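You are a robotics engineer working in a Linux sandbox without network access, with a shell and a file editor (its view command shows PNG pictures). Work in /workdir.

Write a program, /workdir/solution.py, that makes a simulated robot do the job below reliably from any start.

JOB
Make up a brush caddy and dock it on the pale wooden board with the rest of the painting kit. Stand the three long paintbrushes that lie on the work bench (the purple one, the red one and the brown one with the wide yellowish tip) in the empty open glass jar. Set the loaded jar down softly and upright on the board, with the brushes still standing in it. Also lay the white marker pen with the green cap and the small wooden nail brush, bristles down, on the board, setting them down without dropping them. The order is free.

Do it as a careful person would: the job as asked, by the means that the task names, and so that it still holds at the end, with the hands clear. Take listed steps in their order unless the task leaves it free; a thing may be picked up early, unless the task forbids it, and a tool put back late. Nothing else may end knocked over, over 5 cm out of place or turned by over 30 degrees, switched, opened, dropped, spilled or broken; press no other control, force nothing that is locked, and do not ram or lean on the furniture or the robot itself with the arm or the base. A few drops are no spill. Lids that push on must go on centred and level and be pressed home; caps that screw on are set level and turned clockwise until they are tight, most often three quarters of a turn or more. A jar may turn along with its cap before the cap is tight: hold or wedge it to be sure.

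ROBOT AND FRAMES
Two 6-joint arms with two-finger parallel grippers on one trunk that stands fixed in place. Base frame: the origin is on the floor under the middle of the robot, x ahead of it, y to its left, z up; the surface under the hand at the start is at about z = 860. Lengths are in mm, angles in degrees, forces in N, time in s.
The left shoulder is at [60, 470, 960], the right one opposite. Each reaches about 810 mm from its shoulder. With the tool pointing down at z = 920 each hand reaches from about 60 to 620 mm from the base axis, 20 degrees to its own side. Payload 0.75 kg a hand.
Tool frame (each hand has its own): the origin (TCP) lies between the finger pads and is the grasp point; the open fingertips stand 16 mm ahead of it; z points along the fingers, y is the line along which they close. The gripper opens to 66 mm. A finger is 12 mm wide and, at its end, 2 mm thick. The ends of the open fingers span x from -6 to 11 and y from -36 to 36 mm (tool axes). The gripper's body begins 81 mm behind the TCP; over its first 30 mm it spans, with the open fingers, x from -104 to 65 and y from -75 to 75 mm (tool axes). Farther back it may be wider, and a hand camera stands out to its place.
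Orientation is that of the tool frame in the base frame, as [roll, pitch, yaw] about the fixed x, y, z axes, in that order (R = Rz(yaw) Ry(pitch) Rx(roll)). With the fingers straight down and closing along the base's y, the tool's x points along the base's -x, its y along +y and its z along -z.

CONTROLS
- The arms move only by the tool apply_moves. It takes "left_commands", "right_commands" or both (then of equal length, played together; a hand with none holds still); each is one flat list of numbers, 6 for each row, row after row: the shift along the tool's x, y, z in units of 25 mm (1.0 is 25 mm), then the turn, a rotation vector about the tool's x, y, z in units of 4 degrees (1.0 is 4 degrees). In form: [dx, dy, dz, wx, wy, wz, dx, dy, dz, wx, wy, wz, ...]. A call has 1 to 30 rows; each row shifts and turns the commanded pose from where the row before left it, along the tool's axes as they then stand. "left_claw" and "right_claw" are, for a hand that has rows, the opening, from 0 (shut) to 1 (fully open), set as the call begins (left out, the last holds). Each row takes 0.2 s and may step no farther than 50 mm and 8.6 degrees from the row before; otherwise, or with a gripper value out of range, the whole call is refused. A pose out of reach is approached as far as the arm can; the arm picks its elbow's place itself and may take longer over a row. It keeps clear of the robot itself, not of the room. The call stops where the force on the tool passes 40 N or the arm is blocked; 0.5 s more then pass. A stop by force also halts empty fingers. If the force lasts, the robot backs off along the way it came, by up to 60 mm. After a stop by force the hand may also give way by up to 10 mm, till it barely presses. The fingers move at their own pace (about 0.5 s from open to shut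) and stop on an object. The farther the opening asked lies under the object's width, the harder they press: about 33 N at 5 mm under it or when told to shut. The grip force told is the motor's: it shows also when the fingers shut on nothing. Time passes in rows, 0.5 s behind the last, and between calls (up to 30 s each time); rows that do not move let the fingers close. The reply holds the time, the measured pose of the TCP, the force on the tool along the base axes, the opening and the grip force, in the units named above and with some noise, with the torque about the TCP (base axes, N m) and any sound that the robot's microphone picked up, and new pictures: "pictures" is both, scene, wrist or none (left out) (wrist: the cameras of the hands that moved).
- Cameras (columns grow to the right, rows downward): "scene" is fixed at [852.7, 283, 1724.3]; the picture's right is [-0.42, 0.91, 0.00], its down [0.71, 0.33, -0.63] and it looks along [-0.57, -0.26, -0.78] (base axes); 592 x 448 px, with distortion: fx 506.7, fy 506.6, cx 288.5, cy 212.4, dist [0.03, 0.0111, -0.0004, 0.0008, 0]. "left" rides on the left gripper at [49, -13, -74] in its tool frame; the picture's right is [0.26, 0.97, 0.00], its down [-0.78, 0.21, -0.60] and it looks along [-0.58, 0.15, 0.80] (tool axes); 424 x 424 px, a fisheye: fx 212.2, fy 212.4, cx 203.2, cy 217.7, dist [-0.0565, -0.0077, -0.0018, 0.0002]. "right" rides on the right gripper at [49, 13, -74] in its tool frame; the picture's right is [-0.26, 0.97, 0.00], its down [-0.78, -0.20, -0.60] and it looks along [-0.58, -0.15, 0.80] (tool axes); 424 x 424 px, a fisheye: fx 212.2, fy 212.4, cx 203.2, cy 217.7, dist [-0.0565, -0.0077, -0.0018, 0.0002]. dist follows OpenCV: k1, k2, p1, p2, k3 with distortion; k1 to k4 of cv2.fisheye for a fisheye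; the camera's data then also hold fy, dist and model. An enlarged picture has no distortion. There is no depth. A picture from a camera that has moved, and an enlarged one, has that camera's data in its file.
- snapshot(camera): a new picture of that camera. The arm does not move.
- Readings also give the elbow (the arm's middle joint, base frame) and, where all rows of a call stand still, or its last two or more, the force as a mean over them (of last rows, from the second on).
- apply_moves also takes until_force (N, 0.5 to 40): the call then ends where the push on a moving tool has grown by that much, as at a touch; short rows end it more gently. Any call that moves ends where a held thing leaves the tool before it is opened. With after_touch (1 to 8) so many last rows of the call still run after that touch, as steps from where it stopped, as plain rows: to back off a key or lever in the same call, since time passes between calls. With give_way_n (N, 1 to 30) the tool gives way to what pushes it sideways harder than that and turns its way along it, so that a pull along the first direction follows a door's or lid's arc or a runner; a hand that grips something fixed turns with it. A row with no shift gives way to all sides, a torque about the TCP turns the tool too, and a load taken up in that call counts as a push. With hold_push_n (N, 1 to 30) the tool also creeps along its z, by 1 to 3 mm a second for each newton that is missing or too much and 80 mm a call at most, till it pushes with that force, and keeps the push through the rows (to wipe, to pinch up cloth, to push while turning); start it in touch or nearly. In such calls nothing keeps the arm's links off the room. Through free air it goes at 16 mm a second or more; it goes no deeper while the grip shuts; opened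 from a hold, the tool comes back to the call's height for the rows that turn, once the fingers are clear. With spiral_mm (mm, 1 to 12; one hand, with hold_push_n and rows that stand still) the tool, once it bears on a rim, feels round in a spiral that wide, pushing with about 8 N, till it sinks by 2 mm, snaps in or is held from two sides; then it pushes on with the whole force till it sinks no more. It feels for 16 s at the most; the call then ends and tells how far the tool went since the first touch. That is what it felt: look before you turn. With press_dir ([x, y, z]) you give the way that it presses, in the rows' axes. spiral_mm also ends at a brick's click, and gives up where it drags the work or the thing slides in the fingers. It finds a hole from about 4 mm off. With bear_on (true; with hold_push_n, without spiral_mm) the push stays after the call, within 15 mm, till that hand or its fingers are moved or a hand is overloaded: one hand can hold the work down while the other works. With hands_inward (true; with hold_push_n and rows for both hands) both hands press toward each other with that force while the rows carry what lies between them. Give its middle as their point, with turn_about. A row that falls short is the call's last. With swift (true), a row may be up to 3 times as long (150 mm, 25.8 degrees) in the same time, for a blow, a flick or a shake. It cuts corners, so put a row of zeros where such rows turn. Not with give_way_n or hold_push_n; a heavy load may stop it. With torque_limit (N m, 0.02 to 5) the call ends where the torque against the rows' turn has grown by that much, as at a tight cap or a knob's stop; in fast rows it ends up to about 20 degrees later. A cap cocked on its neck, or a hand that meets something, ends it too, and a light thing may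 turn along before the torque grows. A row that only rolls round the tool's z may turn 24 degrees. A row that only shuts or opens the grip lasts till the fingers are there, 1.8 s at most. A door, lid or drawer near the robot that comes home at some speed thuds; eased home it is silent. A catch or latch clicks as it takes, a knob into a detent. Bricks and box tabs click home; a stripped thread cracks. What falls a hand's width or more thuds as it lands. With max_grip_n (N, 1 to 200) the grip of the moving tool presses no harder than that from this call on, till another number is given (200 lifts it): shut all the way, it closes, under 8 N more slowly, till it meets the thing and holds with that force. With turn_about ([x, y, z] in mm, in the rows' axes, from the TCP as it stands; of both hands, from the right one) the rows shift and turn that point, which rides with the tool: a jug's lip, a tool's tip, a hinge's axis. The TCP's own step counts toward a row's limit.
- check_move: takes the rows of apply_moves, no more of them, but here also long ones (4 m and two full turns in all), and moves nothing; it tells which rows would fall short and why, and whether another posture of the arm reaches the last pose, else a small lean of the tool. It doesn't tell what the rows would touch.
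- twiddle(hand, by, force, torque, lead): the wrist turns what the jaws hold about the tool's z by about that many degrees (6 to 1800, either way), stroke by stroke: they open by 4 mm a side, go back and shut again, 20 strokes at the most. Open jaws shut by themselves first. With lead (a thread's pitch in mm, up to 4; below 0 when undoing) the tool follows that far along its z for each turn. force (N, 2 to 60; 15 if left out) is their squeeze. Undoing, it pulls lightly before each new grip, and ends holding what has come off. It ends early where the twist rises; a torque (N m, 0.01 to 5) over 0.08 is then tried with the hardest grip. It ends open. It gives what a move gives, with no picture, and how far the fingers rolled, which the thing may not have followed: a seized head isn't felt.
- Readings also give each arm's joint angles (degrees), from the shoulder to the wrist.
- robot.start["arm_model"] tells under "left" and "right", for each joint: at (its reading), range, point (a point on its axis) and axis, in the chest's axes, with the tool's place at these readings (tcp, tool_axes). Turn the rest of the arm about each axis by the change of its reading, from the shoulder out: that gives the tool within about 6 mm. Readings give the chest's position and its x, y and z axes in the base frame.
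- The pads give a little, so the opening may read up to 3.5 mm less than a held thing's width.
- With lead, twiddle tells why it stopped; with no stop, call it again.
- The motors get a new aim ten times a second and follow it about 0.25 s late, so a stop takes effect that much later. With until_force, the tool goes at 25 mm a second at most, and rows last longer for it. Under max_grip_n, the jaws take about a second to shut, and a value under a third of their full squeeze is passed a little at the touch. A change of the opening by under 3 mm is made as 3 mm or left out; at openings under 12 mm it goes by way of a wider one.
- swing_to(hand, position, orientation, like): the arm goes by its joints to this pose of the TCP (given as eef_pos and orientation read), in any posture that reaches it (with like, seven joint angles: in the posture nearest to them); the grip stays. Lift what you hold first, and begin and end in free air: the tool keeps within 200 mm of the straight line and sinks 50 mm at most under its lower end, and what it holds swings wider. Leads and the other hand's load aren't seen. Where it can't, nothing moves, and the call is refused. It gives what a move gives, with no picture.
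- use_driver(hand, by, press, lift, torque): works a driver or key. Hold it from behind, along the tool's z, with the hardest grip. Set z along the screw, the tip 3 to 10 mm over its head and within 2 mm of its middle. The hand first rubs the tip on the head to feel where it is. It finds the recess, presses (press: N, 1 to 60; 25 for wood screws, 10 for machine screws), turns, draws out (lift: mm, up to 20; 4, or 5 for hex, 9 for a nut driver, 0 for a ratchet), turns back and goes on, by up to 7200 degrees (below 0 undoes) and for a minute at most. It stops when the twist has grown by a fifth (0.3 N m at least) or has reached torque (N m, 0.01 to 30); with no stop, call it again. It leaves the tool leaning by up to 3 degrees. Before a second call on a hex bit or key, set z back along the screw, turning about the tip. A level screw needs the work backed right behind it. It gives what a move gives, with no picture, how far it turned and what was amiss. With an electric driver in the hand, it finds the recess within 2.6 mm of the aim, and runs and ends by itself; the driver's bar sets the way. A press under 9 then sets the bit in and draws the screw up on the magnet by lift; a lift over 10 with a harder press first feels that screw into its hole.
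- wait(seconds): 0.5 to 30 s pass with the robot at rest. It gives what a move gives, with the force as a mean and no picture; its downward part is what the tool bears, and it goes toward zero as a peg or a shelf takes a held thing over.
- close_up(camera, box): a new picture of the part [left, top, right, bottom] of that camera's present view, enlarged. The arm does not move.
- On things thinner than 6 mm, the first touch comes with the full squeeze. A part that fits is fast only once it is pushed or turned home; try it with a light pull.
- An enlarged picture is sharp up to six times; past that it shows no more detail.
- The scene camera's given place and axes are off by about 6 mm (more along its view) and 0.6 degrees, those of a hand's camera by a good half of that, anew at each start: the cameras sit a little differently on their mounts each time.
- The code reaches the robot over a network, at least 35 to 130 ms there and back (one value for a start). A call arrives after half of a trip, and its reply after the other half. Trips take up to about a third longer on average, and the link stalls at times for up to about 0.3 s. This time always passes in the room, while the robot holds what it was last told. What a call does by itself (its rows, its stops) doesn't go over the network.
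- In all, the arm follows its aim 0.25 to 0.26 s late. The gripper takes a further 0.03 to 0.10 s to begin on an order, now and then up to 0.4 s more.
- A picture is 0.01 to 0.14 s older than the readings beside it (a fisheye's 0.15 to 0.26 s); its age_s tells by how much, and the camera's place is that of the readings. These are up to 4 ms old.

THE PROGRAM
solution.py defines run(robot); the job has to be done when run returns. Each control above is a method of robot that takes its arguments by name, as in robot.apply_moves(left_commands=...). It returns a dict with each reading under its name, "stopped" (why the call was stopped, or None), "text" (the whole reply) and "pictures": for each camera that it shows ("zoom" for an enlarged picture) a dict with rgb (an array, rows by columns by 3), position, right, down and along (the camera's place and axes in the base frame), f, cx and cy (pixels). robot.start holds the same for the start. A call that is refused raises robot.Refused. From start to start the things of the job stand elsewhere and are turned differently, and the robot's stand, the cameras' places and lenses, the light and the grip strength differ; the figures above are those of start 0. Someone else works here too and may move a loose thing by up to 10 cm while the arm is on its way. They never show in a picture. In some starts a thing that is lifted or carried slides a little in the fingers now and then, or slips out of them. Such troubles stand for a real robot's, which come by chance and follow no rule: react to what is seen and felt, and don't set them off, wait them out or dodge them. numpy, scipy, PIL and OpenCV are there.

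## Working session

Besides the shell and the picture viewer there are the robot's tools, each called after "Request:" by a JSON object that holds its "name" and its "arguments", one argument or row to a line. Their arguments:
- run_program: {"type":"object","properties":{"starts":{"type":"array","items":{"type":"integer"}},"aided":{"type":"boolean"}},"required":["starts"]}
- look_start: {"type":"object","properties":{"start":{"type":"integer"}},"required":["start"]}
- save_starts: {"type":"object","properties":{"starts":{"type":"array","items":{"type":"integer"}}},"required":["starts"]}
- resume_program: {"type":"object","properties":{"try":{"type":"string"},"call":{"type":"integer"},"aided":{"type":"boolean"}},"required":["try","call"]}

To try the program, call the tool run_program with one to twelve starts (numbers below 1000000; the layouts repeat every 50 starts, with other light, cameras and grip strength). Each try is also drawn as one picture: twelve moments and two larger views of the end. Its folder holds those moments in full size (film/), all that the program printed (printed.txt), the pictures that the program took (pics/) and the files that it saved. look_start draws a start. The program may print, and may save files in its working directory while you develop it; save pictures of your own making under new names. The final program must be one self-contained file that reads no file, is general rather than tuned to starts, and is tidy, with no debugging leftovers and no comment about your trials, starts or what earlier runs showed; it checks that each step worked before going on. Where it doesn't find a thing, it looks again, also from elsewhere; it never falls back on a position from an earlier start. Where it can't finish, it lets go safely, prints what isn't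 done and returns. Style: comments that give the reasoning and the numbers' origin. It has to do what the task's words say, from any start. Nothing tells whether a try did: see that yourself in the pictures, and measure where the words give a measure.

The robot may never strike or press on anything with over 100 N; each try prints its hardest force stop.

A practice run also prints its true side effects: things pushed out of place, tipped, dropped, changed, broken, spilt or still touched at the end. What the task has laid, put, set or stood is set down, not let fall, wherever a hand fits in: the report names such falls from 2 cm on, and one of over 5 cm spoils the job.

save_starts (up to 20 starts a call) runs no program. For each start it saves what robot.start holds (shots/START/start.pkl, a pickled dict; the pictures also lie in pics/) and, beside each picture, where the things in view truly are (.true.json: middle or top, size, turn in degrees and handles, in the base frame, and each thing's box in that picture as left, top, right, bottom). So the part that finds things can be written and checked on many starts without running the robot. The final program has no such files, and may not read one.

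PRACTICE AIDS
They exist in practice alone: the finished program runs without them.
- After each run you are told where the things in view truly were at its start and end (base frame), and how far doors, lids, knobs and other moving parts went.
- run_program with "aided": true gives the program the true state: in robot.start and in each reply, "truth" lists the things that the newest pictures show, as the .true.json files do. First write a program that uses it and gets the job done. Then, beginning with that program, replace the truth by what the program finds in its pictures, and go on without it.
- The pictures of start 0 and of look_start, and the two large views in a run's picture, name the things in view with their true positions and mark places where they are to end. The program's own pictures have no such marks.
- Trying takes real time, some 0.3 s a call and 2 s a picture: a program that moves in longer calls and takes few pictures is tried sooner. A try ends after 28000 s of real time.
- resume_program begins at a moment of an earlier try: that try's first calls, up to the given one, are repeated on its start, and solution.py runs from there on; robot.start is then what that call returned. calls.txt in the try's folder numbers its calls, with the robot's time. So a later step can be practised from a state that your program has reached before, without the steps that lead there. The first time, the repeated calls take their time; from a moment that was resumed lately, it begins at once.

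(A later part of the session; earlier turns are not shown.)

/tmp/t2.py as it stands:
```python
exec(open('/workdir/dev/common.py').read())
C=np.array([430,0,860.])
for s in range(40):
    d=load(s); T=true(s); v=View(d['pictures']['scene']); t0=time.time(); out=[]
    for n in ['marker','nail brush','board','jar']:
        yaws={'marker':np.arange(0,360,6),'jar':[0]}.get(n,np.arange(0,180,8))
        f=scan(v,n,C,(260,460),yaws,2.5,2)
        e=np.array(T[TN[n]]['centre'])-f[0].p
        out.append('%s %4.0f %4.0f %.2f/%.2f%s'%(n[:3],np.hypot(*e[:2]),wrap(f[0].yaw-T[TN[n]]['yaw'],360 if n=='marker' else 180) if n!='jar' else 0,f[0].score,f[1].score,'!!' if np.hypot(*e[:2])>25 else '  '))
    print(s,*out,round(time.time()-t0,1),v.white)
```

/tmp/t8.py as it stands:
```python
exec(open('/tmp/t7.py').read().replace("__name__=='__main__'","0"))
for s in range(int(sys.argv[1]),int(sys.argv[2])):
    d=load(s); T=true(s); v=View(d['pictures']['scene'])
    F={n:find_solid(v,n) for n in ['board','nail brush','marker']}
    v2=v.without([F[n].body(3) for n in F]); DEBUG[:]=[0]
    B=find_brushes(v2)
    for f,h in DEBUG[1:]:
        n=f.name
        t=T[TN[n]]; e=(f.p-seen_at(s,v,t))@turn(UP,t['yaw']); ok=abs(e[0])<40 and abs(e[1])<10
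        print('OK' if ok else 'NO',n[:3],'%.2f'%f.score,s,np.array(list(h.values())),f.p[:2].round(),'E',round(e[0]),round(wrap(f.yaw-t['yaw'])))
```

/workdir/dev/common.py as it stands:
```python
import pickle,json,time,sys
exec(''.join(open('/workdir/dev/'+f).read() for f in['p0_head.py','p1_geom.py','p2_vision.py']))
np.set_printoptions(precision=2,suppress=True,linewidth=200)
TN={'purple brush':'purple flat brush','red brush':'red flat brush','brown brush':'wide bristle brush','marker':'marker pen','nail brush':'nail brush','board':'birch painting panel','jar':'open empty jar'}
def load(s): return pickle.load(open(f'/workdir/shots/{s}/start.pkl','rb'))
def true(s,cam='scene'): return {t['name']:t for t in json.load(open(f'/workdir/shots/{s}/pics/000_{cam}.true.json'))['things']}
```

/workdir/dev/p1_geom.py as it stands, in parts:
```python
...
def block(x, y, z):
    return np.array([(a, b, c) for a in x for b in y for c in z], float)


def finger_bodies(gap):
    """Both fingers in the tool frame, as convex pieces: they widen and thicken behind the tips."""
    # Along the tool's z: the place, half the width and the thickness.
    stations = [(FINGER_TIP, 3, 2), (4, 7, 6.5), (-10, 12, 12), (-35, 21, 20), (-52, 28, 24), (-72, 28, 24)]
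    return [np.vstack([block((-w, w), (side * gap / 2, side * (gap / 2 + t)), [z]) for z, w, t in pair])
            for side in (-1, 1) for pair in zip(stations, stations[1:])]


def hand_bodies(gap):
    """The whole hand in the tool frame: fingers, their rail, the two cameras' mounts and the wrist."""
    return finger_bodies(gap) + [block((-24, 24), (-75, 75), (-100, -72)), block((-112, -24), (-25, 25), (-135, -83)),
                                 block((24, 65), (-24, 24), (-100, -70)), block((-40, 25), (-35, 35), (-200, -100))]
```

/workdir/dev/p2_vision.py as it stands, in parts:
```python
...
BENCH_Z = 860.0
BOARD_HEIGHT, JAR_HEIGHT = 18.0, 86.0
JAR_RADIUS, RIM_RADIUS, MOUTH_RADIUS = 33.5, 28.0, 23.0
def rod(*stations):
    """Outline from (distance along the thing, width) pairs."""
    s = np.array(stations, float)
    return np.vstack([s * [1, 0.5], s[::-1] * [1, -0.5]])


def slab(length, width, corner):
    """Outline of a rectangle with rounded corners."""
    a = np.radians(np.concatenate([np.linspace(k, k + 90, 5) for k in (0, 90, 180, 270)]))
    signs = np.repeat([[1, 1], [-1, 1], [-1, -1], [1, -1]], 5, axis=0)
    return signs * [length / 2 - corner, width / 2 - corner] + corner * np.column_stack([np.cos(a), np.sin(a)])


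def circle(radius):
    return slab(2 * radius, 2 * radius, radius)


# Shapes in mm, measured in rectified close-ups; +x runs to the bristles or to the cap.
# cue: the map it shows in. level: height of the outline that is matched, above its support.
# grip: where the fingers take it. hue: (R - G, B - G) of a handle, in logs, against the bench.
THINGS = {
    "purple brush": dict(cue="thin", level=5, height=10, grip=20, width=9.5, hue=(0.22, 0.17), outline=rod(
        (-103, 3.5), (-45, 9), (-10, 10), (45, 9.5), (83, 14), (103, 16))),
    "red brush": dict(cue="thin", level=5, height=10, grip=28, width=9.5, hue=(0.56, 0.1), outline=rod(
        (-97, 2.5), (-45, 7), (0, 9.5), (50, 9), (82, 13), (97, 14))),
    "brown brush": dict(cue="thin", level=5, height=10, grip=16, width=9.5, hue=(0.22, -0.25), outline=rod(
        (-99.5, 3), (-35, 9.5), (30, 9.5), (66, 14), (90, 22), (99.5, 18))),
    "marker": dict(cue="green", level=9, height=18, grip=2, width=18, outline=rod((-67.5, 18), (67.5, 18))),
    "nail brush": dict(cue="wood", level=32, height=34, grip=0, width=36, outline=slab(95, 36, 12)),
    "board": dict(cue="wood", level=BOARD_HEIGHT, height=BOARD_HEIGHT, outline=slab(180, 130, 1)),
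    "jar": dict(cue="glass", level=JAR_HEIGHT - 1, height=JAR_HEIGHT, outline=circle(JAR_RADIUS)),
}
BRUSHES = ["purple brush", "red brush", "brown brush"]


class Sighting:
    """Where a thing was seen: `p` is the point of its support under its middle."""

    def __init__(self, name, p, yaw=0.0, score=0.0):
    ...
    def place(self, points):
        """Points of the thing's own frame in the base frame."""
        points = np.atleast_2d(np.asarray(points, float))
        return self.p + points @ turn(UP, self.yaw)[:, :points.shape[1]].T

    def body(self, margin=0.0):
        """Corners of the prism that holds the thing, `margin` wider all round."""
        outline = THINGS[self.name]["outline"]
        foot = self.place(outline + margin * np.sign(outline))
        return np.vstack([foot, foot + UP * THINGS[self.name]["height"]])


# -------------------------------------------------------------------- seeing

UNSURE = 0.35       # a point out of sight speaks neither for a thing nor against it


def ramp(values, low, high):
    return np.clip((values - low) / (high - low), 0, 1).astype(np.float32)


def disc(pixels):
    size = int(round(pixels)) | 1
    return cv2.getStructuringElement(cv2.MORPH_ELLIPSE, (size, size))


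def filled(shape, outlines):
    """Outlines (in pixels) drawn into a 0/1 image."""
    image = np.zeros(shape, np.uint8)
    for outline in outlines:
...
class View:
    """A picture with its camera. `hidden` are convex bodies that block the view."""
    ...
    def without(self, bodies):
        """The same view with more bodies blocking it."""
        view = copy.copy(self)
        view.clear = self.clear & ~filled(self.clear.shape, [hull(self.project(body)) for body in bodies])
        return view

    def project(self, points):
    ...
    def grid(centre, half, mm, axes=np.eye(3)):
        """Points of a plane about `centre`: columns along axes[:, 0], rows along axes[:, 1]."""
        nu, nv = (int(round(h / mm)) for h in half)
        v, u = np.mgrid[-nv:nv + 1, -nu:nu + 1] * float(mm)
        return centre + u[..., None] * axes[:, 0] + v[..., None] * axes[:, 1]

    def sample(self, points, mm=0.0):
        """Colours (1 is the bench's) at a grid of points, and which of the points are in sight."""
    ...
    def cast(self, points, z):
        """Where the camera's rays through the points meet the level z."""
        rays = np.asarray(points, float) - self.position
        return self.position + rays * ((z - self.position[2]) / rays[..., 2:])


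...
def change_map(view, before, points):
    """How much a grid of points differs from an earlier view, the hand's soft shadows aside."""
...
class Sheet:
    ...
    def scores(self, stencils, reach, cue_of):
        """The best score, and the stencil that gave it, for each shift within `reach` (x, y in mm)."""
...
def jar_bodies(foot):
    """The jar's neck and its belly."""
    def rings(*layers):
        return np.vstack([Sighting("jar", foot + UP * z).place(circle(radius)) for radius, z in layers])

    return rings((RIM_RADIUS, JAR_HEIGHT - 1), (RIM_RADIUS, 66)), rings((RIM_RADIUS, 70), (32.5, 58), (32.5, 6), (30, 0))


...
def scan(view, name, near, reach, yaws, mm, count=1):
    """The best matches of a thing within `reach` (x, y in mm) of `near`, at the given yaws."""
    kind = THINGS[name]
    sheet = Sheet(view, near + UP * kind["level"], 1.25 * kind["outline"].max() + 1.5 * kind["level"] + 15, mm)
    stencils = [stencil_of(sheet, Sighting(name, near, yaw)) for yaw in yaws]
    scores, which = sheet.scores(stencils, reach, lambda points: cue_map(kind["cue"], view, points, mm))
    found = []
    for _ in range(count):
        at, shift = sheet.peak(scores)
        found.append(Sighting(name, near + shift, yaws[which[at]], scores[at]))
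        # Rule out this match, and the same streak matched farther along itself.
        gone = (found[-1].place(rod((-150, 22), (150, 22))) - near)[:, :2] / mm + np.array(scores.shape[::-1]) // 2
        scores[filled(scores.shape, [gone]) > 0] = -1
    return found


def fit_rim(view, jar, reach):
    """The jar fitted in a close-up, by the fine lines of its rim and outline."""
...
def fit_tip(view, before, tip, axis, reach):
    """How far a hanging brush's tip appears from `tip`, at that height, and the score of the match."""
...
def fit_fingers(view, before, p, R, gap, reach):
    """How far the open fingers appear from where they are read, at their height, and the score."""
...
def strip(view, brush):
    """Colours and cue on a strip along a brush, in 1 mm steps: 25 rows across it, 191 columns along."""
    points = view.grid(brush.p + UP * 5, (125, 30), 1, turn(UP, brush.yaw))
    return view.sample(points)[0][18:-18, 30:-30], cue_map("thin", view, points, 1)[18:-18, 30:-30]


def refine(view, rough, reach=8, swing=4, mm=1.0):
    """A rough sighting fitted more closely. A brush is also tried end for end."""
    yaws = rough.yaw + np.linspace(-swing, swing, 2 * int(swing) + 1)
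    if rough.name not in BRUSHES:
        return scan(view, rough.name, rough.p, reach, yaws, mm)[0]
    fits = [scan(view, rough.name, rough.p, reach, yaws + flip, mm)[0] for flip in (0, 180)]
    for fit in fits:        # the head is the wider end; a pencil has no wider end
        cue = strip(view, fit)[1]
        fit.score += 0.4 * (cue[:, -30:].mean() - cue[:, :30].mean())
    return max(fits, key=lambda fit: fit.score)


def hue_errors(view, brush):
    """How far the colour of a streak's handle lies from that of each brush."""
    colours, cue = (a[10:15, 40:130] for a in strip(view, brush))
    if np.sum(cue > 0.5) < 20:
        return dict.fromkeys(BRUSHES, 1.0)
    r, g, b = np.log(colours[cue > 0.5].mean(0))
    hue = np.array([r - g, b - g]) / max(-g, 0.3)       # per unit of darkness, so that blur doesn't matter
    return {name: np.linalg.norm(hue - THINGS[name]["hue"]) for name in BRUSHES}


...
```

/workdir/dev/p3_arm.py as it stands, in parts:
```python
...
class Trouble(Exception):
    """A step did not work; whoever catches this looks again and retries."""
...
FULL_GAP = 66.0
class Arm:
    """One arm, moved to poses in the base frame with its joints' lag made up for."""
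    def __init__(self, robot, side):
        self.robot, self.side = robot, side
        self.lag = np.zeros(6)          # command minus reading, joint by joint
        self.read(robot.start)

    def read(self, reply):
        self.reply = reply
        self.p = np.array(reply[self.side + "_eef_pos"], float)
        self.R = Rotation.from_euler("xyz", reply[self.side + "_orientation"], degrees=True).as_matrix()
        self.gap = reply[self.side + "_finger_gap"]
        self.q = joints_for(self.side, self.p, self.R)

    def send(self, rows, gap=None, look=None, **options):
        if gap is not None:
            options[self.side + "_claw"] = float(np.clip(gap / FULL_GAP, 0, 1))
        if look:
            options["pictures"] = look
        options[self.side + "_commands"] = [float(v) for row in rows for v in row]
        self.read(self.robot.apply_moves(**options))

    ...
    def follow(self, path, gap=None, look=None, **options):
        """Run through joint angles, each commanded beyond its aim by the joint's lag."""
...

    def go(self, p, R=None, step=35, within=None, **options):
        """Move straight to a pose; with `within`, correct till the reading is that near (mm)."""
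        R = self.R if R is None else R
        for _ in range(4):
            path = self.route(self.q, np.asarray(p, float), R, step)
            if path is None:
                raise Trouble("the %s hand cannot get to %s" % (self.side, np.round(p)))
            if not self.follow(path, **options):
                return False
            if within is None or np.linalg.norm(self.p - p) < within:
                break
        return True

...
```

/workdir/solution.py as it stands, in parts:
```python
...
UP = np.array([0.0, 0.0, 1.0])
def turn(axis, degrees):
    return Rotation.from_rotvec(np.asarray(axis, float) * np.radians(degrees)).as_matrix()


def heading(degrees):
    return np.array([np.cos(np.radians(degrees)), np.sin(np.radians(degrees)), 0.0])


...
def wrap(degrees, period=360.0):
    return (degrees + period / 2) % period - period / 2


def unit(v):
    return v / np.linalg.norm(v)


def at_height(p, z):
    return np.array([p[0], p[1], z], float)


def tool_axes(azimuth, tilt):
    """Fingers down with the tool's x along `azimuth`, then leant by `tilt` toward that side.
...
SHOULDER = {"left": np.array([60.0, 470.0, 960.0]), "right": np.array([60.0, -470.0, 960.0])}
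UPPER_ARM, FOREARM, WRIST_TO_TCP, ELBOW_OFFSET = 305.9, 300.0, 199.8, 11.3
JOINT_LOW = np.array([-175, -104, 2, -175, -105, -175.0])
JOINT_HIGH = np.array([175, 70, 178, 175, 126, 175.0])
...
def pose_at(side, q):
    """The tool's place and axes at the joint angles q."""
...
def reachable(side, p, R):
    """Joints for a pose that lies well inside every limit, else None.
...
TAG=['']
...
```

View /workdir/start0/pics/000_scene.png

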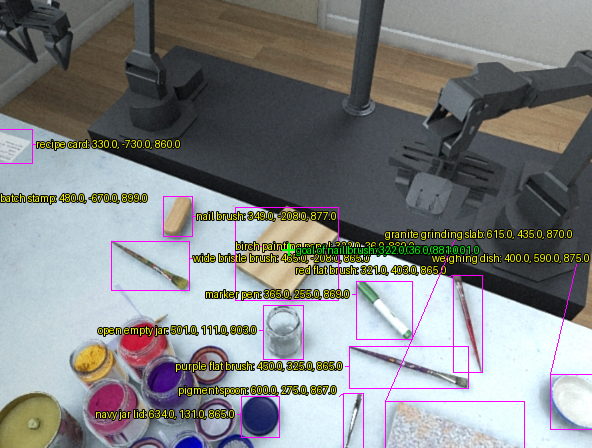

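```bash
cd /workdir; (python3 /tmp/t8.py 0 40 > /tmp/o8.txt 2>&1 &) ; python3 /tmp/t2.py; sleep 20; grep -c OK /tmp/o8.txt; grep OK /tmp/o8.txt | sort -k3 -n | head -8; grep NO /tmp/o8.txt | sort -k3 -n -r | head -8; cat /tmp/t7.py
```

```text
0 mar    6   -1 0.65/0.38   nai    2    4 0.83/0.43   boa    8   -2 0.72/0.39   jar    7    0 0.66/0.43   0.5 [212.83 232.62 242.24]
1 mar    0   -2 0.58/0.38   nai    2    0 0.60/0.44   boa    1    0 0.57/0.41   jar   20    0 0.41/0.40   0.4 [196.88 216.3  230.23]
2 mar   10   -2 0.63/0.41   nai   13    1 0.81/0.46   boa   13    4 0.76/0.39   jar   11    0 0.56/0.46   0.4 [217.01 229.45 241.06]
3 mar   12   -1 0.68/0.37   nai   17   -1 0.76/0.44   boa   12    1 0.75/0.36   jar    9    0 0.62/0.48   0.4 [236.19 249.53 255.25]
4 mar   14    3 0.65/0.38   nai   12   -2 0.74/0.46   boa   12   -2 0.75/0.41   jar   10    0 0.66/0.45   0.4 [229.87 242.32 255.92]
5 mar   10    2 0.58/0.39   nai    5   -3 0.79/0.47   boa    7   -2 0.78/0.40   jar    3    0 0.62/0.55   0.4 [183.59 211.58 224.06]
6 mar    6   -2 0.72/0.37   nai    6    4 0.75/0.43   boa    5   -4 0.62/0.37   jar    6    0 0.58/0.42   0.4 [207.21 227.59 243.69]
7 mar   11   -1 0.69/0.38   nai    9   -2 0.81/0.45   boa    8    2 0.72/0.38   jar    3    0 0.58/0.43   0.3 [167.7  184.22 187.95]
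8 mar   11   -4 0.58/0.37   nai   15    5 0.70/0.57   boa   10   -2 0.62/0.36   jar    4    0 0.72/0.47   0.3 [182.54 196.88 203.85]
9 mar    9   -4 0.58/0.38   nai   14   -6 0.81/0.44   boa    9   -2 0.71/0.35   jar   14    0 0.61/0.50   0.3 [220.71 236.75 250.46]
10 mar    9    0 0.50/0.36   nai   11   -2 0.70/0.52   boa   11    0 0.60/0.38   jar    9    0 0.69/0.43   0.3 [234.11 254.05 258.59]
11 mar    9    1 0.56/0.38   nai    6   -6 0.63/0.53   boa    9   -1 0.75/0.44   jar   11    0 0.60/0.55   0.3 [220.56 231.3  240.92]
12 mar    6   -2 0.68/0.37   nai    6    3 0.78/0.44   boa    7    1 0.79/0.36   jar    7    0 0.61/0.50   0.3 [189.16 207.68 218.87]
13 mar   12    2 0.65/0.43   nai    7    2 0.73/0.43   boa    9    2 0.72/0.37   jar   21    0 0.61/0.44   0.6 [195.01 205.25 212.06]
14 mar    7    0 0.69/0.37   nai    6   -6 0.76/0.49   boa    6    3 0.57/0.34   jar   11    0 0.59/0.52   0.5 [242.68 257.25 258.23]
15 mar   27    1 0.47/0.36!! nai   14   -5 0.65/0.43   boa   21   -4 0.56/0.46   jar   11    0 0.70/0.47   0.6 [194.47 212.56 228.06]
16 mar   10    1 0.73/0.43   nai   11    1 0.74/0.44   boa   12   -4 0.75/0.39   jar    9    0 0.73/0.41   0.4 [212.68 220.81 226.  ]
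17 mar    5   -1 0.61/0.36   nai    4    5 0.76/0.46   boa    3   -2 0.60/0.38   jar   22    0 0.61/0.53   0.3 [192.97 209.89 221.56]
18 mar   18   -3 0.54/0.33   nai   20    1 0.77/0.42   boa   20    1 0.76/0.34   jar   17    0 0.51/0.44   0.3 [197.12 209.62 217.13]
19 mar    9   -1 0.58/0.37   nai    4    3 0.75/0.43   boa    6    5 0.63/0.38   jar   12    0 0.55/0.47   0.3 [208.81 230.83 242.96]
20 mar   13   -1 0.65/0.44   nai    9    3 0.75/0.45   boa   12   -2 0.74/0.41   jar    8    0 0.53/0.53   0.3 [178.12 197.06 210.48]
21 mar    9   -2 0.63/0.36   nai   16   -5 0.70/0.46   boa    9    1 0.73/0.41   jar    9    0 0.62/0.44   0.3 [196.66 215.62 217.52]
22 mar    8    0 0.60/0.38   nai    6    0 0.84/0.44   boa    4    2 0.79/0.39   jar    3    0 0.57/0.49   0.3 [209.5  224.01 234.82]
23 mar    2    3 0.51/0.33   nai    2    0 0.82/0.44   boa    2    0 0.76/0.38   jar    3    0 0.62/0.53   0.3 [193.35 210.73 223.62]
24 mar   12   -3 0.62/0.37   nai   12   -2 0.80/0.45   boa   10   -2 0.63/0.34   jar   25    0 0.55/0.54!! 0.3 [215.46 233.01 244.97]
25 mar   12    2 0.47/0.36   nai    8    1 0.75/0.42   boa    8    0 0.60/0.37   jar   20    0 0.60/0.51   0.3 [215.92 231.09 240.  ]
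26 mar    6    1 0.58/0.38   nai   10   -3 0.66/0.45   boa    5   -2 0.40/0.40   jar    3    0 0.48/0.39   0.3 [258.21 258.55 258.54]
27 mar    3    2 0.54/0.37   nai    5    3 0.72/0.45   boa    2   -3 0.65/0.36   jar   10    0 0.57/0.51   0.3 [222.   241.05 249.47]
28 mar   20    1 0.71/0.37   nai   13   -1 0.69/0.46   boa   14   -1 0.69/0.40   jar   14    0 0.66/0.44   0.3 [215.96 234.31 233.87]
29 mar    4   -2 0.68/0.44   nai    4    4 0.75/0.51   boa    4   -4 0.62/0.37   jar    8    0 0.67/0.49   0.4 [237.26 248.09 257.29]
30 mar    9   -5 0.53/0.41   nai    8    1 0.72/0.42   boa    7    1 0.77/0.39   jar   14    0 0.69/0.41   0.5 [193.69 213.44 225.72]
31 mar   22    5 0.49/0.39   nai   17    3 0.73/0.52   boa   13    1 0.70/0.35   jar    6    0 0.46/0.36   0.3 [204.07 216.08 215.93]
32 mar    2   -3 0.64/0.38   nai    4   -4 0.84/0.47   boa    2   -2 0.76/0.41   jar    3    0 0.60/0.48   0.3 [203.09 222.68 229.24]
33 mar   10    1 0.46/0.38   nai    3   -4 0.70/0.45   boa    6   -3 0.73/0.37   jar   13    0 0.59/0.36   0.3 [247.03 257.35 258.36]
34 mar   19    1 0.52/0.38   nai   11    2 0.80/0.45   boa   10    0 0.90/0.39   jar   10    0 0.59/0.45   0.3 [240.66 255.66 257.05]
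35 mar   11    2 0.56/0.44   nai   10    3 0.78/0.44   boa    7   -1 0.79/0.39   jar    8    0 0.64/0.41   0.3 [205.72 217.82 222.56]
36 mar    2    0 0.55/0.37   nai   17   -1 0.61/0.39   boa   12    2 0.54/0.41   jar    9    0 0.52/0.48   0.3 [211.31 223.65 225.34]
37 mar    3   -1 0.71/0.43   nai    5    1 0.82/0.45   boa    4    3 0.67/0.36   jar   11    0 0.66/0.37   0.3 [234.23 244.62 247.  ]
38 mar    2    1 0.71/0.37   nai    8    1 0.75/0.44   boa    7    3 0.68/0.44   jar   10    0 0.61/0.53   0.4 [221.03 230.43 232.86]
39 mar    4    1 0.57/0.35   nai    8    1 0.86/0.46   boa    4    0 0.79/0.36   jar    8    0 0.65/0.45   0.3 [206.15 225.96 243.56]
71
OK pur -0.57 20 [1. 1. 1.] [486. 124.] E 9 177
OK pur -0.56 20 [1. 1. 1.] [500. 110.] E 24 -173
OK pur -0.55 21 [1. 1. 1.] [447. 204.] E 19 -174
OK pur 0.79 13 [0.09 0.39 0.35] [592. 190.] E -2 0
OK red 0.81 0 [0.41 0.06 0.53] [317. 399.] E 3 0
OK pur 0.84 4 [0.05 0.33 0.46] [425. 188.] E -1 1
OK pur 0.91 5 [0.04 0.32 0.45] [439. 160.] E 3 0
OK red 0.91 8 [0.42 0.08 0.54] [372. 355.] E 0 0
NO pur 0.67 18 [0.05 0.32 0.37] [ 635. -266.] E 498 -1
NO pur 0.64 10 [0.15 0.21 0.37] [274. 298.] E -43 -165
NO bro 0.56 10 [0.65 0.6  0.26] [ 644. -194.] E 93 -119
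NO pur 0.52 1 [0.1  0.27 0.35] [674. -60.] E -286 171
NO red 0.51 17 [0.38 0.05 0.54] [ 670. -146.] E -228 150
NO red 0.51 15 [0.34 0.02 0.47] [720. -96.] E 289 -41
NO red 0.51 10 [0.24 0.13 0.5 ] [668. -95.] E -467 32
NO pur 0.51 17 [0.19 0.22 0.31] [651. -49.] E 422 -20
exec(open('/workdir/dev/common.py').read())
cam={**pickle.load(open('/tmp/cam0.pkl','rb')),**pickle.load(open('/tmp/cam20.pkl','rb'))}
def seen_at(s,v,t):
    x=cam[s]; P=np.array(t['centre']); c=v.position
    return at_height(v.cast(c+x[:3]+(P-c)@Rotation.from_rotvec(np.radians(x[3:])).as_matrix().T,P[2]),860)
if __name__=='__main__':
  E={n:[] for n in BRUSHES}
  for s in range(40):
    d=load(s); T=true(s); v=View(d['pictures']['scene'])
    for n in BRUSHES:
        t=T[TN[n]]; p=seen_at(s,v,t)
        a=scan(v,n,p,60,t['yaw']+np.arange(-3,3.1),1.5)[0]; b=scan(v,n,p,60,t['yaw']+180+np.arange(-3,3.1),1.5)[0]
        E[n].append([(a.p-p)@heading(t['yaw']),a.score,a.score-b.score])
  for n in E:
    e=np.array(E[n]); print(n,'along',np.percentile(e[:,0],[0,10,50,90,100]).round(),'score',np.percentile(e[:,1],[0,10,50]),'flip',np.sort(e[:,2])[:6],np.argsort(e[:,2])[:4])
```

```bash
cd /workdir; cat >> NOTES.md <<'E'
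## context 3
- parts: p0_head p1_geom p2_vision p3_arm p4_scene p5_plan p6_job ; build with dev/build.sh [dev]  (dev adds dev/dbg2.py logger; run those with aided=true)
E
cat > dev/p0_head.py <<'E'
import copy
from itertools import product

import cv2
import numpy as np
from scipy.spatial import ConvexHull
from scipy.spatial.transform import Rotation

E
python3 - <<'E'
import re
s=open('dev/p2_vision.py').read()
a=s.index('# Shapes in mm'); b=s.index('BRUSHES = [')
s=s[:a]+'''# Shapes in mm, measured in rectified close-ups; +x runs to the bristles or to the cap.
# cue: the map it shows in. level: height of the outline that is matched, above its support.
# enough: the score that confirms it. hue: (R - G, B - G) of a handle, in logs, against the bench.
# grip: the point that the fingers take, `ahead` of the TCP; it is `width` thick, and they come `gap` apart.
HANDLE = dict(cue="thin", level=5, height=10, enough=0.6, ahead=11, width=9, gap=34)
THINGS = {
    "board": dict(cue="wood", level=BOARD_HEIGHT, height=BOARD_HEIGHT, enough=0.35, outline=slab(180, 130, 1)),
    "nail brush": dict(cue="wood", level=32, height=34, enough=0.5, outline=slab(95, 36, 12),
                       grip=(0, 0, 25), ahead=7, width=36, gap=62),
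    "marker": dict(cue="green", level=9, height=18, enough=0.45, outline=rod((-67.5, 18), (67.5, 18)),
                   grip=(2, 0, 9), ahead=7, width=18, gap=42),
    "jar": dict(cue="glass", level=JAR_HEIGHT - 1, height=JAR_HEIGHT, enough=0.45, outline=circle(JAR_RADIUS),
                grip=(0, 0, 81), ahead=7, width=59, gap=66),
    "purple brush": dict(HANDLE, grip=(20, 0, 5), hue=(0.22, 0.17), outline=rod(
        (-103, 3.5), (-45, 9), (-10, 10), (45, 9.5), (83, 14), (103, 16))),
    "red brush": dict(HANDLE, grip=(26, 0, 5), hue=(0.56, 0.1), outline=rod(
        (-97, 2.5), (-45, 7), (0, 9.5), (50, 9), (82, 13), (97, 14))),
    "brown brush": dict(HANDLE, grip=(18, 0, 5), hue=(0.22, -0.25), outline=rod(
        (-99.5, 3), (-35, 9.5), (30, 9.5), (66, 14), (90, 22), (99.5, 18))),
}
'''+s[b:]
s=s.replace('''        return np.vstack([foot, foot + UP * THINGS[self.name]["height"]])
''','''        return np.vstack([foot, foot + UP * THINGS[self.name]["height"]])

    def ring(self, height, scale=1.0):
        """Points about 5 mm apart along the outline, `height` above the support."""
        corners = THINGS[self.name]["outline"] * scale
        corners = np.vstack([corners, corners[:1]])
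        run = np.append(0, np.cumsum(np.linalg.norm(np.diff(corners, axis=0), axis=1)))
        steps = np.arange(0, run[-1], 5)
        return self.place(np.column_stack([np.interp(steps, run, c) for c in corners.T])) + UP * height

    def surface(self):
        """Points on the thing's sides and top."""
        top = THINGS[self.name]["height"]
        return np.vstack([self.ring(z) for z in np.arange(top, 0, -15)] + [self.ring(top, s) for s in (0.3, 0.65)])

    def inset(self, points):
        """How far the outermost of the points lies inside this thing's rectangle, seen from above."""
        own = (np.atleast_2d(points) - self.p) @ turn(UP, self.yaw)
        return (THINGS[self.name]["outline"].max(0) - np.abs(own[:, :2])).min()
''')
a=s.index('def hue_errors')
s=s[:a]+'''def hue_error(view, brush):
    """How badly the colour of a streak's handle suits the brush that it is taken for."""
    colours, cue = (a[10:15, 40:130] for a in strip(view, brush))
    if np.sum(cue > 0.5) < 20:
        return 1.0
    r, g, b = np.log(colours[cue > 0.5].mean(0))
    hue = np.array([r - g, b - g]) / max(-g, 0.3)       # per unit of darkness, so that blur doesn't matter
    errors = {name: np.linalg.norm(hue - THINGS[name]["hue"]) for name in BRUSHES}
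    # Light and camera shift a hue by up to 0.2; the three handles lie 0.35 or more apart.
    return max(errors[brush.name] - 0.2, 0) + errors[brush.name] - min(errors.values())


# The part of the bench that the two arms cover: its middle and its half sizes.
WORK_MIDDLE, WORK_HALF = np.array([430.0, 0.0, BENCH_Z]), (260, 540)


def candidates(view, name):
    """The likeliest places of a thing anywhere on the bench, the best first."""
    if name in BRUSHES:         # a coarse match may lie far along the streak
        rough = scan(view, name, WORK_MIDDLE, WORK_HALF, np.arange(0, 360, 4), 2.5, count=6)
        fits = [refine(view, streak, reach=45, swing=3, mm=1.5) for streak in rough]
    else:
        yaws = {"jar": [0], "marker": np.arange(0, 360, 6)}.get(name, np.arange(0, 180, 8))
        rough = scan(view, name, WORK_MIDDLE, WORK_HALF, yaws, 2.5, count=3)
        fits = [refine(view, thing, swing=0 if name == "jar" else 6, mm=1.5) for thing in rough]
    return sorted(fits, key=lambda fit: -fit.score)[:3]


def clutter(view):
    """Points that may lie inside something tall: columns that hide the bench all the way from its level up.

    Nearer than x = 300 the bench may end. The pigment jars, the tallest things, are 115 mm high."""
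    feet = view.grid(np.array([550.0, 0.0, BENCH_Z]), (250, 650), 10)
    solid, points = True, []
    for height in range(0, 121, 10):
        colours, seen = view.sample(feet + UP * height, 4)
        solid = solid & seen & ((colours.min(-1) < 0.75) | (np.ptp(colours, axis=-1) > 0.15))
        if height in (40, 60, 80, 100, 120):
            points.append(feet[solid] + UP * height)
    return np.vstack(points)


'''
s=s.replace('''        fit.score += 0.4 * (cue[:, -30:].mean() - cue[:, :30].mean())
''','''        fit.score += 0.4 * (cue[:, -30:].mean() - cue[:, :30].mean()) - hue_error(view, fit)
''')
s=s.replace('''        gone = (found[-1].place(rod((-150, 22), (150, 22))) - near)[:, :2] / mm + np.array(scores.shape[::-1]) // 2
''','''        zone = rod((-150, 22), (150, 22)) if name in BRUSHES else circle(35)
        gone = (found[-1].place(zone) - near)[:, :2] / mm + np.array(scores.shape[::-1]) // 2
''')
open('dev/p2_vision.py','w').write(s)

s=open('dev/p3_arm.py').read()
s=s.replace('''        self.lag = np.zeros(6)          # command minus reading, joint by joint
''','''        self.lag = np.zeros(6)          # command minus reading, joint by joint
        self.held = None                # the grasp, while a thing is in the fingers
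''')
a=s.index('    def go(self')
s=s[:a]+'''    def path_to(self, p, R, step):
        path = self.route(self.q, np.asarray(p, float), R, step)
        if path is None:
            raise Trouble("the %s hand cannot get to %s" % (self.side, np.round(p)))
        return path

    def go(self, p, R=None, step=35, within=None, **options):
        """Move straight to a pose; with `within`, correct till the reading is that near (mm)."""
        R = self.R if R is None else R
        for _ in range(4):
            if not self.follow(self.path_to(p, R, step), **options):
                raise Trouble("the %s hand was stopped: %s" % (self.side, self.reply["stopped"]))
            if within is None or np.linalg.norm(self.p - p) < within:
                break

    def touch_down(self, p, R, step, beyond=10):
        """Sink slowly till the tool bears on something, which is expected at `p`.

        Friction can fake a touch, so one that comes early counts only if it repeats."""
        for _ in range(3):
            height = self.p[2]
            self.follow(self.path_to(p - UP * beyond, R, step), until_force=5)
            if self.p[2] < p[2] + 3 or self.p[2] > height - 1.5:
                break

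    def grip(self, gap, rows=4, **options):
        self.send([np.zeros(6)] * rows, gap, **options)

    def holds(self):
        """Whether the opening is that of the held thing; the pads give by up to 3.5 mm."""
        return self.held is not None and -5 < self.gap - THINGS[self.held.name]["width"] < 6

    def bodies(self):
        """The hand and its load in the tool frame."""
        return hand_bodies(self.gap) + ([self.held.load()] if self.held else [])

    def silhouette(self):
        """Bodies in the base frame that cover the whole arm, with 10 mm for its errors."""
        cube = block((-1, 1), (-1, 1), (-1, 1))
        hand = [self.p + (body[:, None] + 10 * cube).reshape(-1, 3) @ self.R.T for body in self.bodies()]
        joints = [SHOULDER[self.side], np.array(self.reply[self.side + "_elbow"]), self.p - WRIST_TO_TCP * self.R[:, 2]]
        return hand + [np.vstack([a + 45 * cube, b + 45 * cube]) for a, b in zip(joints, joints[1:])]

    def view(self):
        """What the hand camera showed at the end of the last move."""
        fingers = [self.p + body @ self.R.T for body in finger_bodies(self.gap)]
        return View(self.reply["pictures"][self.side], fingers)


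'''
open('dev/p3_arm.py','w').write(s)
E
cat > dev/p4_scene.py <<'E'
# --------------------------------------------------------------------- scene

class Scene:
    """What is known of the bench, kept up to date with the fixed camera."""

    def __init__(self, robot, arms):
        self.robot, self.arms = robot, arms
        self.aim = np.eye(3)            # turns the camera's given axes into its true ones
        self.seen = {}                  # name: its last sighting
        self.standing = {}              # brush in the jar: the way that it leans
        self.overview = View(robot.start["pictures"]["scene"])
        self.clutter = np.empty((0, 3))

    def view(self, picture):
        return View(dict(picture, **{axis: self.aim @ picture[axis] for axis in ("right", "down", "along")}))

    def snapshot(self):
        return self.unblocked(self.view(self.robot.snapshot(camera="scene")["pictures"]["scene"]))

    def close_up(self, p, radius):
        """An enlarged picture of all that lies within `radius` of a point."""
        size = np.array(self.overview.clear.shape[::-1])
        half = radius * self.overview.camera["f"] / np.linalg.norm(p - self.overview.position) * size / size[1]
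        middle = np.clip(self.overview.project(p), half, size - half)
        box = [int(v) for v in (*(middle - half), *(middle + half))]
        return self.view(self.robot.close_up(camera="scene", box=box)["pictures"]["zoom"])

    def jar_close_up(self, jar):
        return self.close_up(jar.p + UP * JAR_HEIGHT, 105)

    def unblocked(self, view):
        return view.without([body for arm in self.arms.values() for body in arm.silhouette()])

    def apart_from(self, view, name):
        """The view less the known things that could hide `name` or pass for it."""
        hiding = [thing.body(3) for thing in self.seen.values() if thing.name not in (name, "board", "jar")]
        if name != "board" and "board" in self.seen and name == "nail brush":
            hiding.append(self.seen["board"].body(3))
        if name != "jar" and "jar" in self.seen:
            hiding += [*jar_bodies(self.seen["jar"].p), *self.fans()]
        return view.without(hiding)

    def fans(self):
        """Where each standing brush may be. Its tip is at the wall and it rests on the far rim,
        which leans it by 20 to 31 degrees; the others push it round by up to 25 degrees."""
        rim = self.seen["jar"].p + UP * JAR_HEIGHT
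        return [np.array([rim + heading(azimuth + swing) * (17 + s * np.sin(lean)) + UP * s * np.cos(lean)
                          for swing in (-25, -12, 0, 12, 25) for lean in np.radians([20, 31]) for s in range(0, 116, 15)])
                for azimuth in self.standing.values()]

    def obstacles(self, *apart):
        """Points on all known things but those named."""
        things = [thing.surface() for thing in self.seen.values() if thing.name not in apart]
        fans = self.fans() if "jar" in self.seen and "standing" not in apart else []
        return np.vstack([np.empty((0, 3)), *things, *fans])

    def on_board(self, name):
        """Whether a thing rests on the board, with no more than its very ends over the edge."""
        thing, board = self.seen.get(name), self.seen.get("board")
        return bool(thing and board and thing.p[2] > BENCH_Z and board.inset(thing.ring(0)) > -8)

    def changed(self, view, thing):
        """Whether the place of a thing looks different from the last survey."""
        ring = thing.ring(THINGS[thing.name]["level"], 0.95)[:, None]
        change = change_map(view, self.overview, ring)
        return np.mean(change > 0.7) > 0.08

    def inspect(self, rough):
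        """A rough sighting checked and fitted in a close-up."""
        name, kind = rough.name, THINGS[rough.name]
        if name != "board" and "board" in self.seen:
            # A thing on the board appears where one on the bench would lie 13 mm farther off.
            raised = self.overview.cast(rough.p + UP * kind["level"], BENCH_Z + BOARD_HEIGHT + kind["level"])
            if self.seen["board"].inset(raised) > 0:
                rough = Sighting(name, raised - UP * kind["level"], rough.yaw)
        if name == "jar":
            return fit_rim(self.unblocked(self.jar_close_up(rough)), rough, 28)
        view = self.unblocked(self.close_up(rough.p, kind["outline"].max() + 45))
        return refine(self.apart_from(view, name), rough, reach=20, swing=8)

    def confirm(self, roughs):
        """Keep the first of the rough sightings that a close-up bears out."""
        for rough in roughs:
            fit = self.inspect(rough)
            if fit.score > THINGS[fit.name]["enough"]:
                self.seen[fit.name] = fit
                return True
        return False

    def survey(self):
        """Look at the whole bench, and find anew each thing whose place looks different."""
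        view = self.snapshot()
        stale = {name: self.seen.pop(name) for name in list(self.seen) if self.changed(view, self.seen[name])}
        carried = [arm.held.name for arm in self.arms.values() if arm.held]
        for name in THINGS:
            if name in self.seen or name in carried or name in stale and self.confirm([stale[name]]):
                continue
            roughs = candidates(self.apart_from(view, name), name)
            if name in self.standing:   # one that has fallen out of the jar lies where nothing was before
                roughs = [rough for rough in roughs if rough.score > 0.5 and self.changed(view, rough)]
            if self.confirm(roughs):
                self.standing.pop(name, None)
        self.overview = view
        self.clutter = clutter(self.apart_from(view, None).without([t.body(8) for t in self.seen.values()]))


E
cat > dev/p5_plan.py <<'E'
# ------------------------------------------------------------------ planning

class Solid:
    """Convex bodies that move as one, for measuring how near they come to points."""

    def __init__(self, bodies):
        faces = [np.unique(ConvexHull(body).equations.round(2), axis=0) for body in bodies]
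        self.corners, self.faces = np.vstack(bodies), np.vstack(faces)
        self.firsts = np.cumsum([0] + [len(f) for f in faces[:-1]])

    def clearance(self, points, p=0.0, R=np.eye(3)):
        """The least distance (30 at most, below 0 inside) of the points from the bodies at a pose."""
        own = (points - p) @ R
        own = own[np.all((own > self.corners.min(0) - 30) & (own < self.corners.max(0) + 30), axis=1)]
        if not len(own):
            return 30.0
        beyond = own @ self.faces[:, :3].T + self.faces[:, 3]
        return min(np.maximum.reduceat(beyond, self.firsts, axis=1).min(), 30.0)


class Grasp:
    """A way to hold a thing: the tool's axes and place in the thing's own frame.

    The tool's x points along `azimuth` there; it is leant by `tilt` and rolled about the thing's length."""

    def __init__(self, side, name, azimuth, tilt, roll=0):
        self.side, self.name, self.azimuth, self.tilt, self.roll = side, name, azimuth, tilt, roll
        self.axes = turn([1, 0, 0], roll) @ tool_axes(azimuth, tilt)
        self.place = THINGS[name]["grip"] - self.axes[:, 2] * THINGS[name]["ahead"]

    def rolled(self, roll):
        """The same hold on a round thing, turned about its length."""
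        return Grasp(self.side, self.name, self.azimuth, self.tilt, roll)

    def load(self):
        return (Sighting(self.name, np.zeros(3)).body() - self.place) @ self.axes

    def at(self, thing, above=0):
        """The tool's pose with the thing at a sighting, or that much above it."""
        return thing.place(self.place)[0] + UP * above, turn(UP, thing.yaw) @ self.axes

    def upright(self, tip, azimuth, lean):
        """The tool's pose with a brush on end, its bristles up and leaning away from the hand."""
        R, square = turn(UP, azimuth) @ turn([0, 1, 0], lean - 90), self.rolled(0)
        own_tip = THINGS[self.name]["outline"].min(0)[0], 0, THINGS[self.name]["level"]
        return tip + R @ (square.place - own_tip), R @ square.axes


def cheapest(options):
    """The (cost, choice) pair of least cost."""
    return min(options, key=lambda option: option[0], default=(np.inf, None))


def crowding(room, wanted):
    return max(wanted - room, 0) ** 2 / wanted


# Places on the board (x, y, yaw in its frame) that leave the most room: 11 mm round each thing.
LAYOUT = {"marker": (-4, -43.4, 0), "nail brush": (-38.6, 16.8, 139), "jar": (45, 20, 0)}
# A brush's way into the jar: its tip's height, how far that is toward the hand, and the lean.
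# It ends almost as it will rest, with the tip at the near wall, so that it has no way to fall.
WAY_IN = [(JAR_HEIGHT + 12, 3, 5), (JAR_HEIGHT - 30, 5, 12), (16, 17, 20)]
HOVER = 60      # from here the hand camera sees a whole brush


class Planner:
    """Chooses hands, grasps, places and routes, by their cost in reach and in room."""

    def __init__(self, scene):
        self.scene = scene

    def cost(self, side, poses, hand, obstacles):
        total = 0.0
        for p, R in poses:
            q = reachable(side, p, R)
            if q is None:
                return np.inf
            # A stretched elbow, a straight wrist or a joint near its end leaves no room for corrections.
            total += (max(55 - q[2], 0) / 10 + max(30 - q[4], 0) / 6
                      + np.maximum(12 - np.minimum(q - JOINT_LOW, JOINT_HIGH - q), 0).sum() / 6)
            # One view overrates the clutter's height, so it counts for less than known things.
            total += (crowding(hand.clearance(obstacles, p, R), 22)
                      + crowding(hand.clearance(self.scene.clutter, p, R), 22) / 4)
        return total

    def grasps(self, name):
        """(cost, grasp) for each way to pick a thing up that is within reach."""
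        thing, hand = self.scene.seen[name], Solid(hand_bodies(THINGS[name]["gap"]))
        obstacles = self.scene.obstacles(name, "board" if thing.p[2] > BENCH_Z else None)
        if name == "jar":       # from the robot's side, the hand halfway down so as to stay under the brushes
            azimuths, tilts, best, rolls = range(110, 251, 10), (-35, -45, -55), -45, [0]
        elif name in BRUSHES:   # leant toward the handle, the hand will slope down toward the jar
            azimuths, tilts, best, rolls = [180], range(-20, 26, 5), 15, [0, 10, -10, 20, -20]
        else:
            azimuths, tilts, best = [0, 180], range(-40, 31, 10), 0
            rolls = [0, 15, -15] if name == "marker" else [0]
        for side, azimuth, tilt in product(SHOULDER, azimuths, tilts):
            options = []
            for roll in rolls:
                grasp = Grasp(side, name, azimuth, tilt, roll)
                poses = [grasp.at(thing), self.before_jar(grasp, thing) if name == "jar" else grasp.at(thing, HOVER)]
                options.append((self.cost(side, poses, hand, obstacles) + abs(tilt - best) / 10 + abs(roll) / 5, grasp))
            cost, grasp = cheapest(options)
            if cost < np.inf:
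                yield cost, grasp

    @staticmethod
    def before_jar(grasp, jar):
        """The pose in front of the jar from which the fingers slide level round its neck."""
        p, R = grasp.at(jar)
        return p + 55 * heading(jar.yaw + grasp.azimuth), R

    def setting(self, grasp, spot):
        """(cost, (grasp, spot)) of the best way to set a thing down at a spot, turned as it may be."""
        name = grasp.name
        hand, obstacles = Solid(hand_bodies(THINGS[name]["width"] + 10)), self.scene.obstacles(name, "board", "standing")
        options = []
        for swing, roll in product((0, 20, -20, 40, -40) if name == "jar" else (0, 180),
                                   (0, 15, -15, 30, -30) if name == "marker" else [0]):
            hold, turned = grasp.rolled(roll), Sighting(name, spot.p, (0 if name == "jar" else spot.yaw) + swing)
            cost = self.cost(grasp.side, [hold.at(turned), hold.at(turned, 40)], hand, obstacles)
            options.append((cost + abs(roll) / 5 + abs(wrap(swing, 180)) / 40, (hold, turned)))
        return cheapest(options)

    def standing(self, grasp):
        """(cost, azimuth) of the best side from which to stand a brush in the jar."""
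        jar, hand = self.scene.seen["jar"], Solid(hand_bodies(24))
        obstacles = self.scene.obstacles(grasp.name, "standing")
        # Near straight ahead, both hands lean their brushes the same way, clear of the hand that comes next.
        return cheapest((self.cost(grasp.side, [grasp.upright(jar.p + UP * height, azimuth, lean)
                                                for height, lean in ((JAR_HEIGHT + 30, 5), (16, 20))], hand, obstacles)
                         + abs(azimuth) / 25, azimuth) for azimuth in range(-70, 71, 10))

    def best_grasp(self, name, spot=None):
        """(cost, grasp) for picking a thing up and bringing it to its place."""
        best = np.inf, None
        for cost, grasp in sorted(self.grasps(name), key=lambda option: option[0]):
            if cost < best[0]:
                onward = self.standing(grasp) if name in BRUSHES else self.setting(grasp, spot)
                best = cheapest([best, (cost + onward[0], grasp)])
        return best

    def spots(self, mirror):
        """The layout on the board as it lies now, mirrored along its length and its width by two signs."""
        board = self.scene.seen["board"]
        return {name: Sighting(name, board.place(np.multiply((x, y), mirror))[0] + UP * BOARD_HEIGHT,
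                               board.yaw + yaw * mirror[0] * mirror[1]) for name, (x, y, yaw) in LAYOUT.items()}

    def layout(self, laid):
        """The spots that agree with what is laid; on an empty board, those that are easiest to reach."""
        options = []
        for mirror in product((1, -1), repeat=2):
            spots = self.spots(mirror)
            if laid:
                cost = sum(np.linalg.norm(self.scene.seen[name].p - spots[name].p) for name in laid)
            else:   # the board may overhang the near edge of the bench, so the heavy jar goes far from that
                cost = -spots["jar"].p[0] / 15 + sum(min(self.best_grasp(name, spots[name])[0], 50)
                                                     for name in LAYOUT if name in self.scene.seen)
            options.append((cost, spots))
        return cheapest(options)[1]

    def roomiest(self, name, spots):
        """(room, spot): a thing's spot, shifted to where the others leave it the most room."""
        scene, spot = self.scene, spots[name]
        others = [scene.seen[other] if scene.on_board(other) else spots[other] for other in LAYOUT if other != name]
        points = np.vstack([other.ring(5) for other in others])
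        solid, ring, options = Solid([spot.body()]), spot.ring(0), []
        for shift in View.grid(np.zeros(3), (24, 24), 2).reshape(-1, 3):
            # Being near the edge does less harm than landing on something.
            room = min(solid.clearance(points, shift), scene.seen["board"].inset(ring + shift) + 2)
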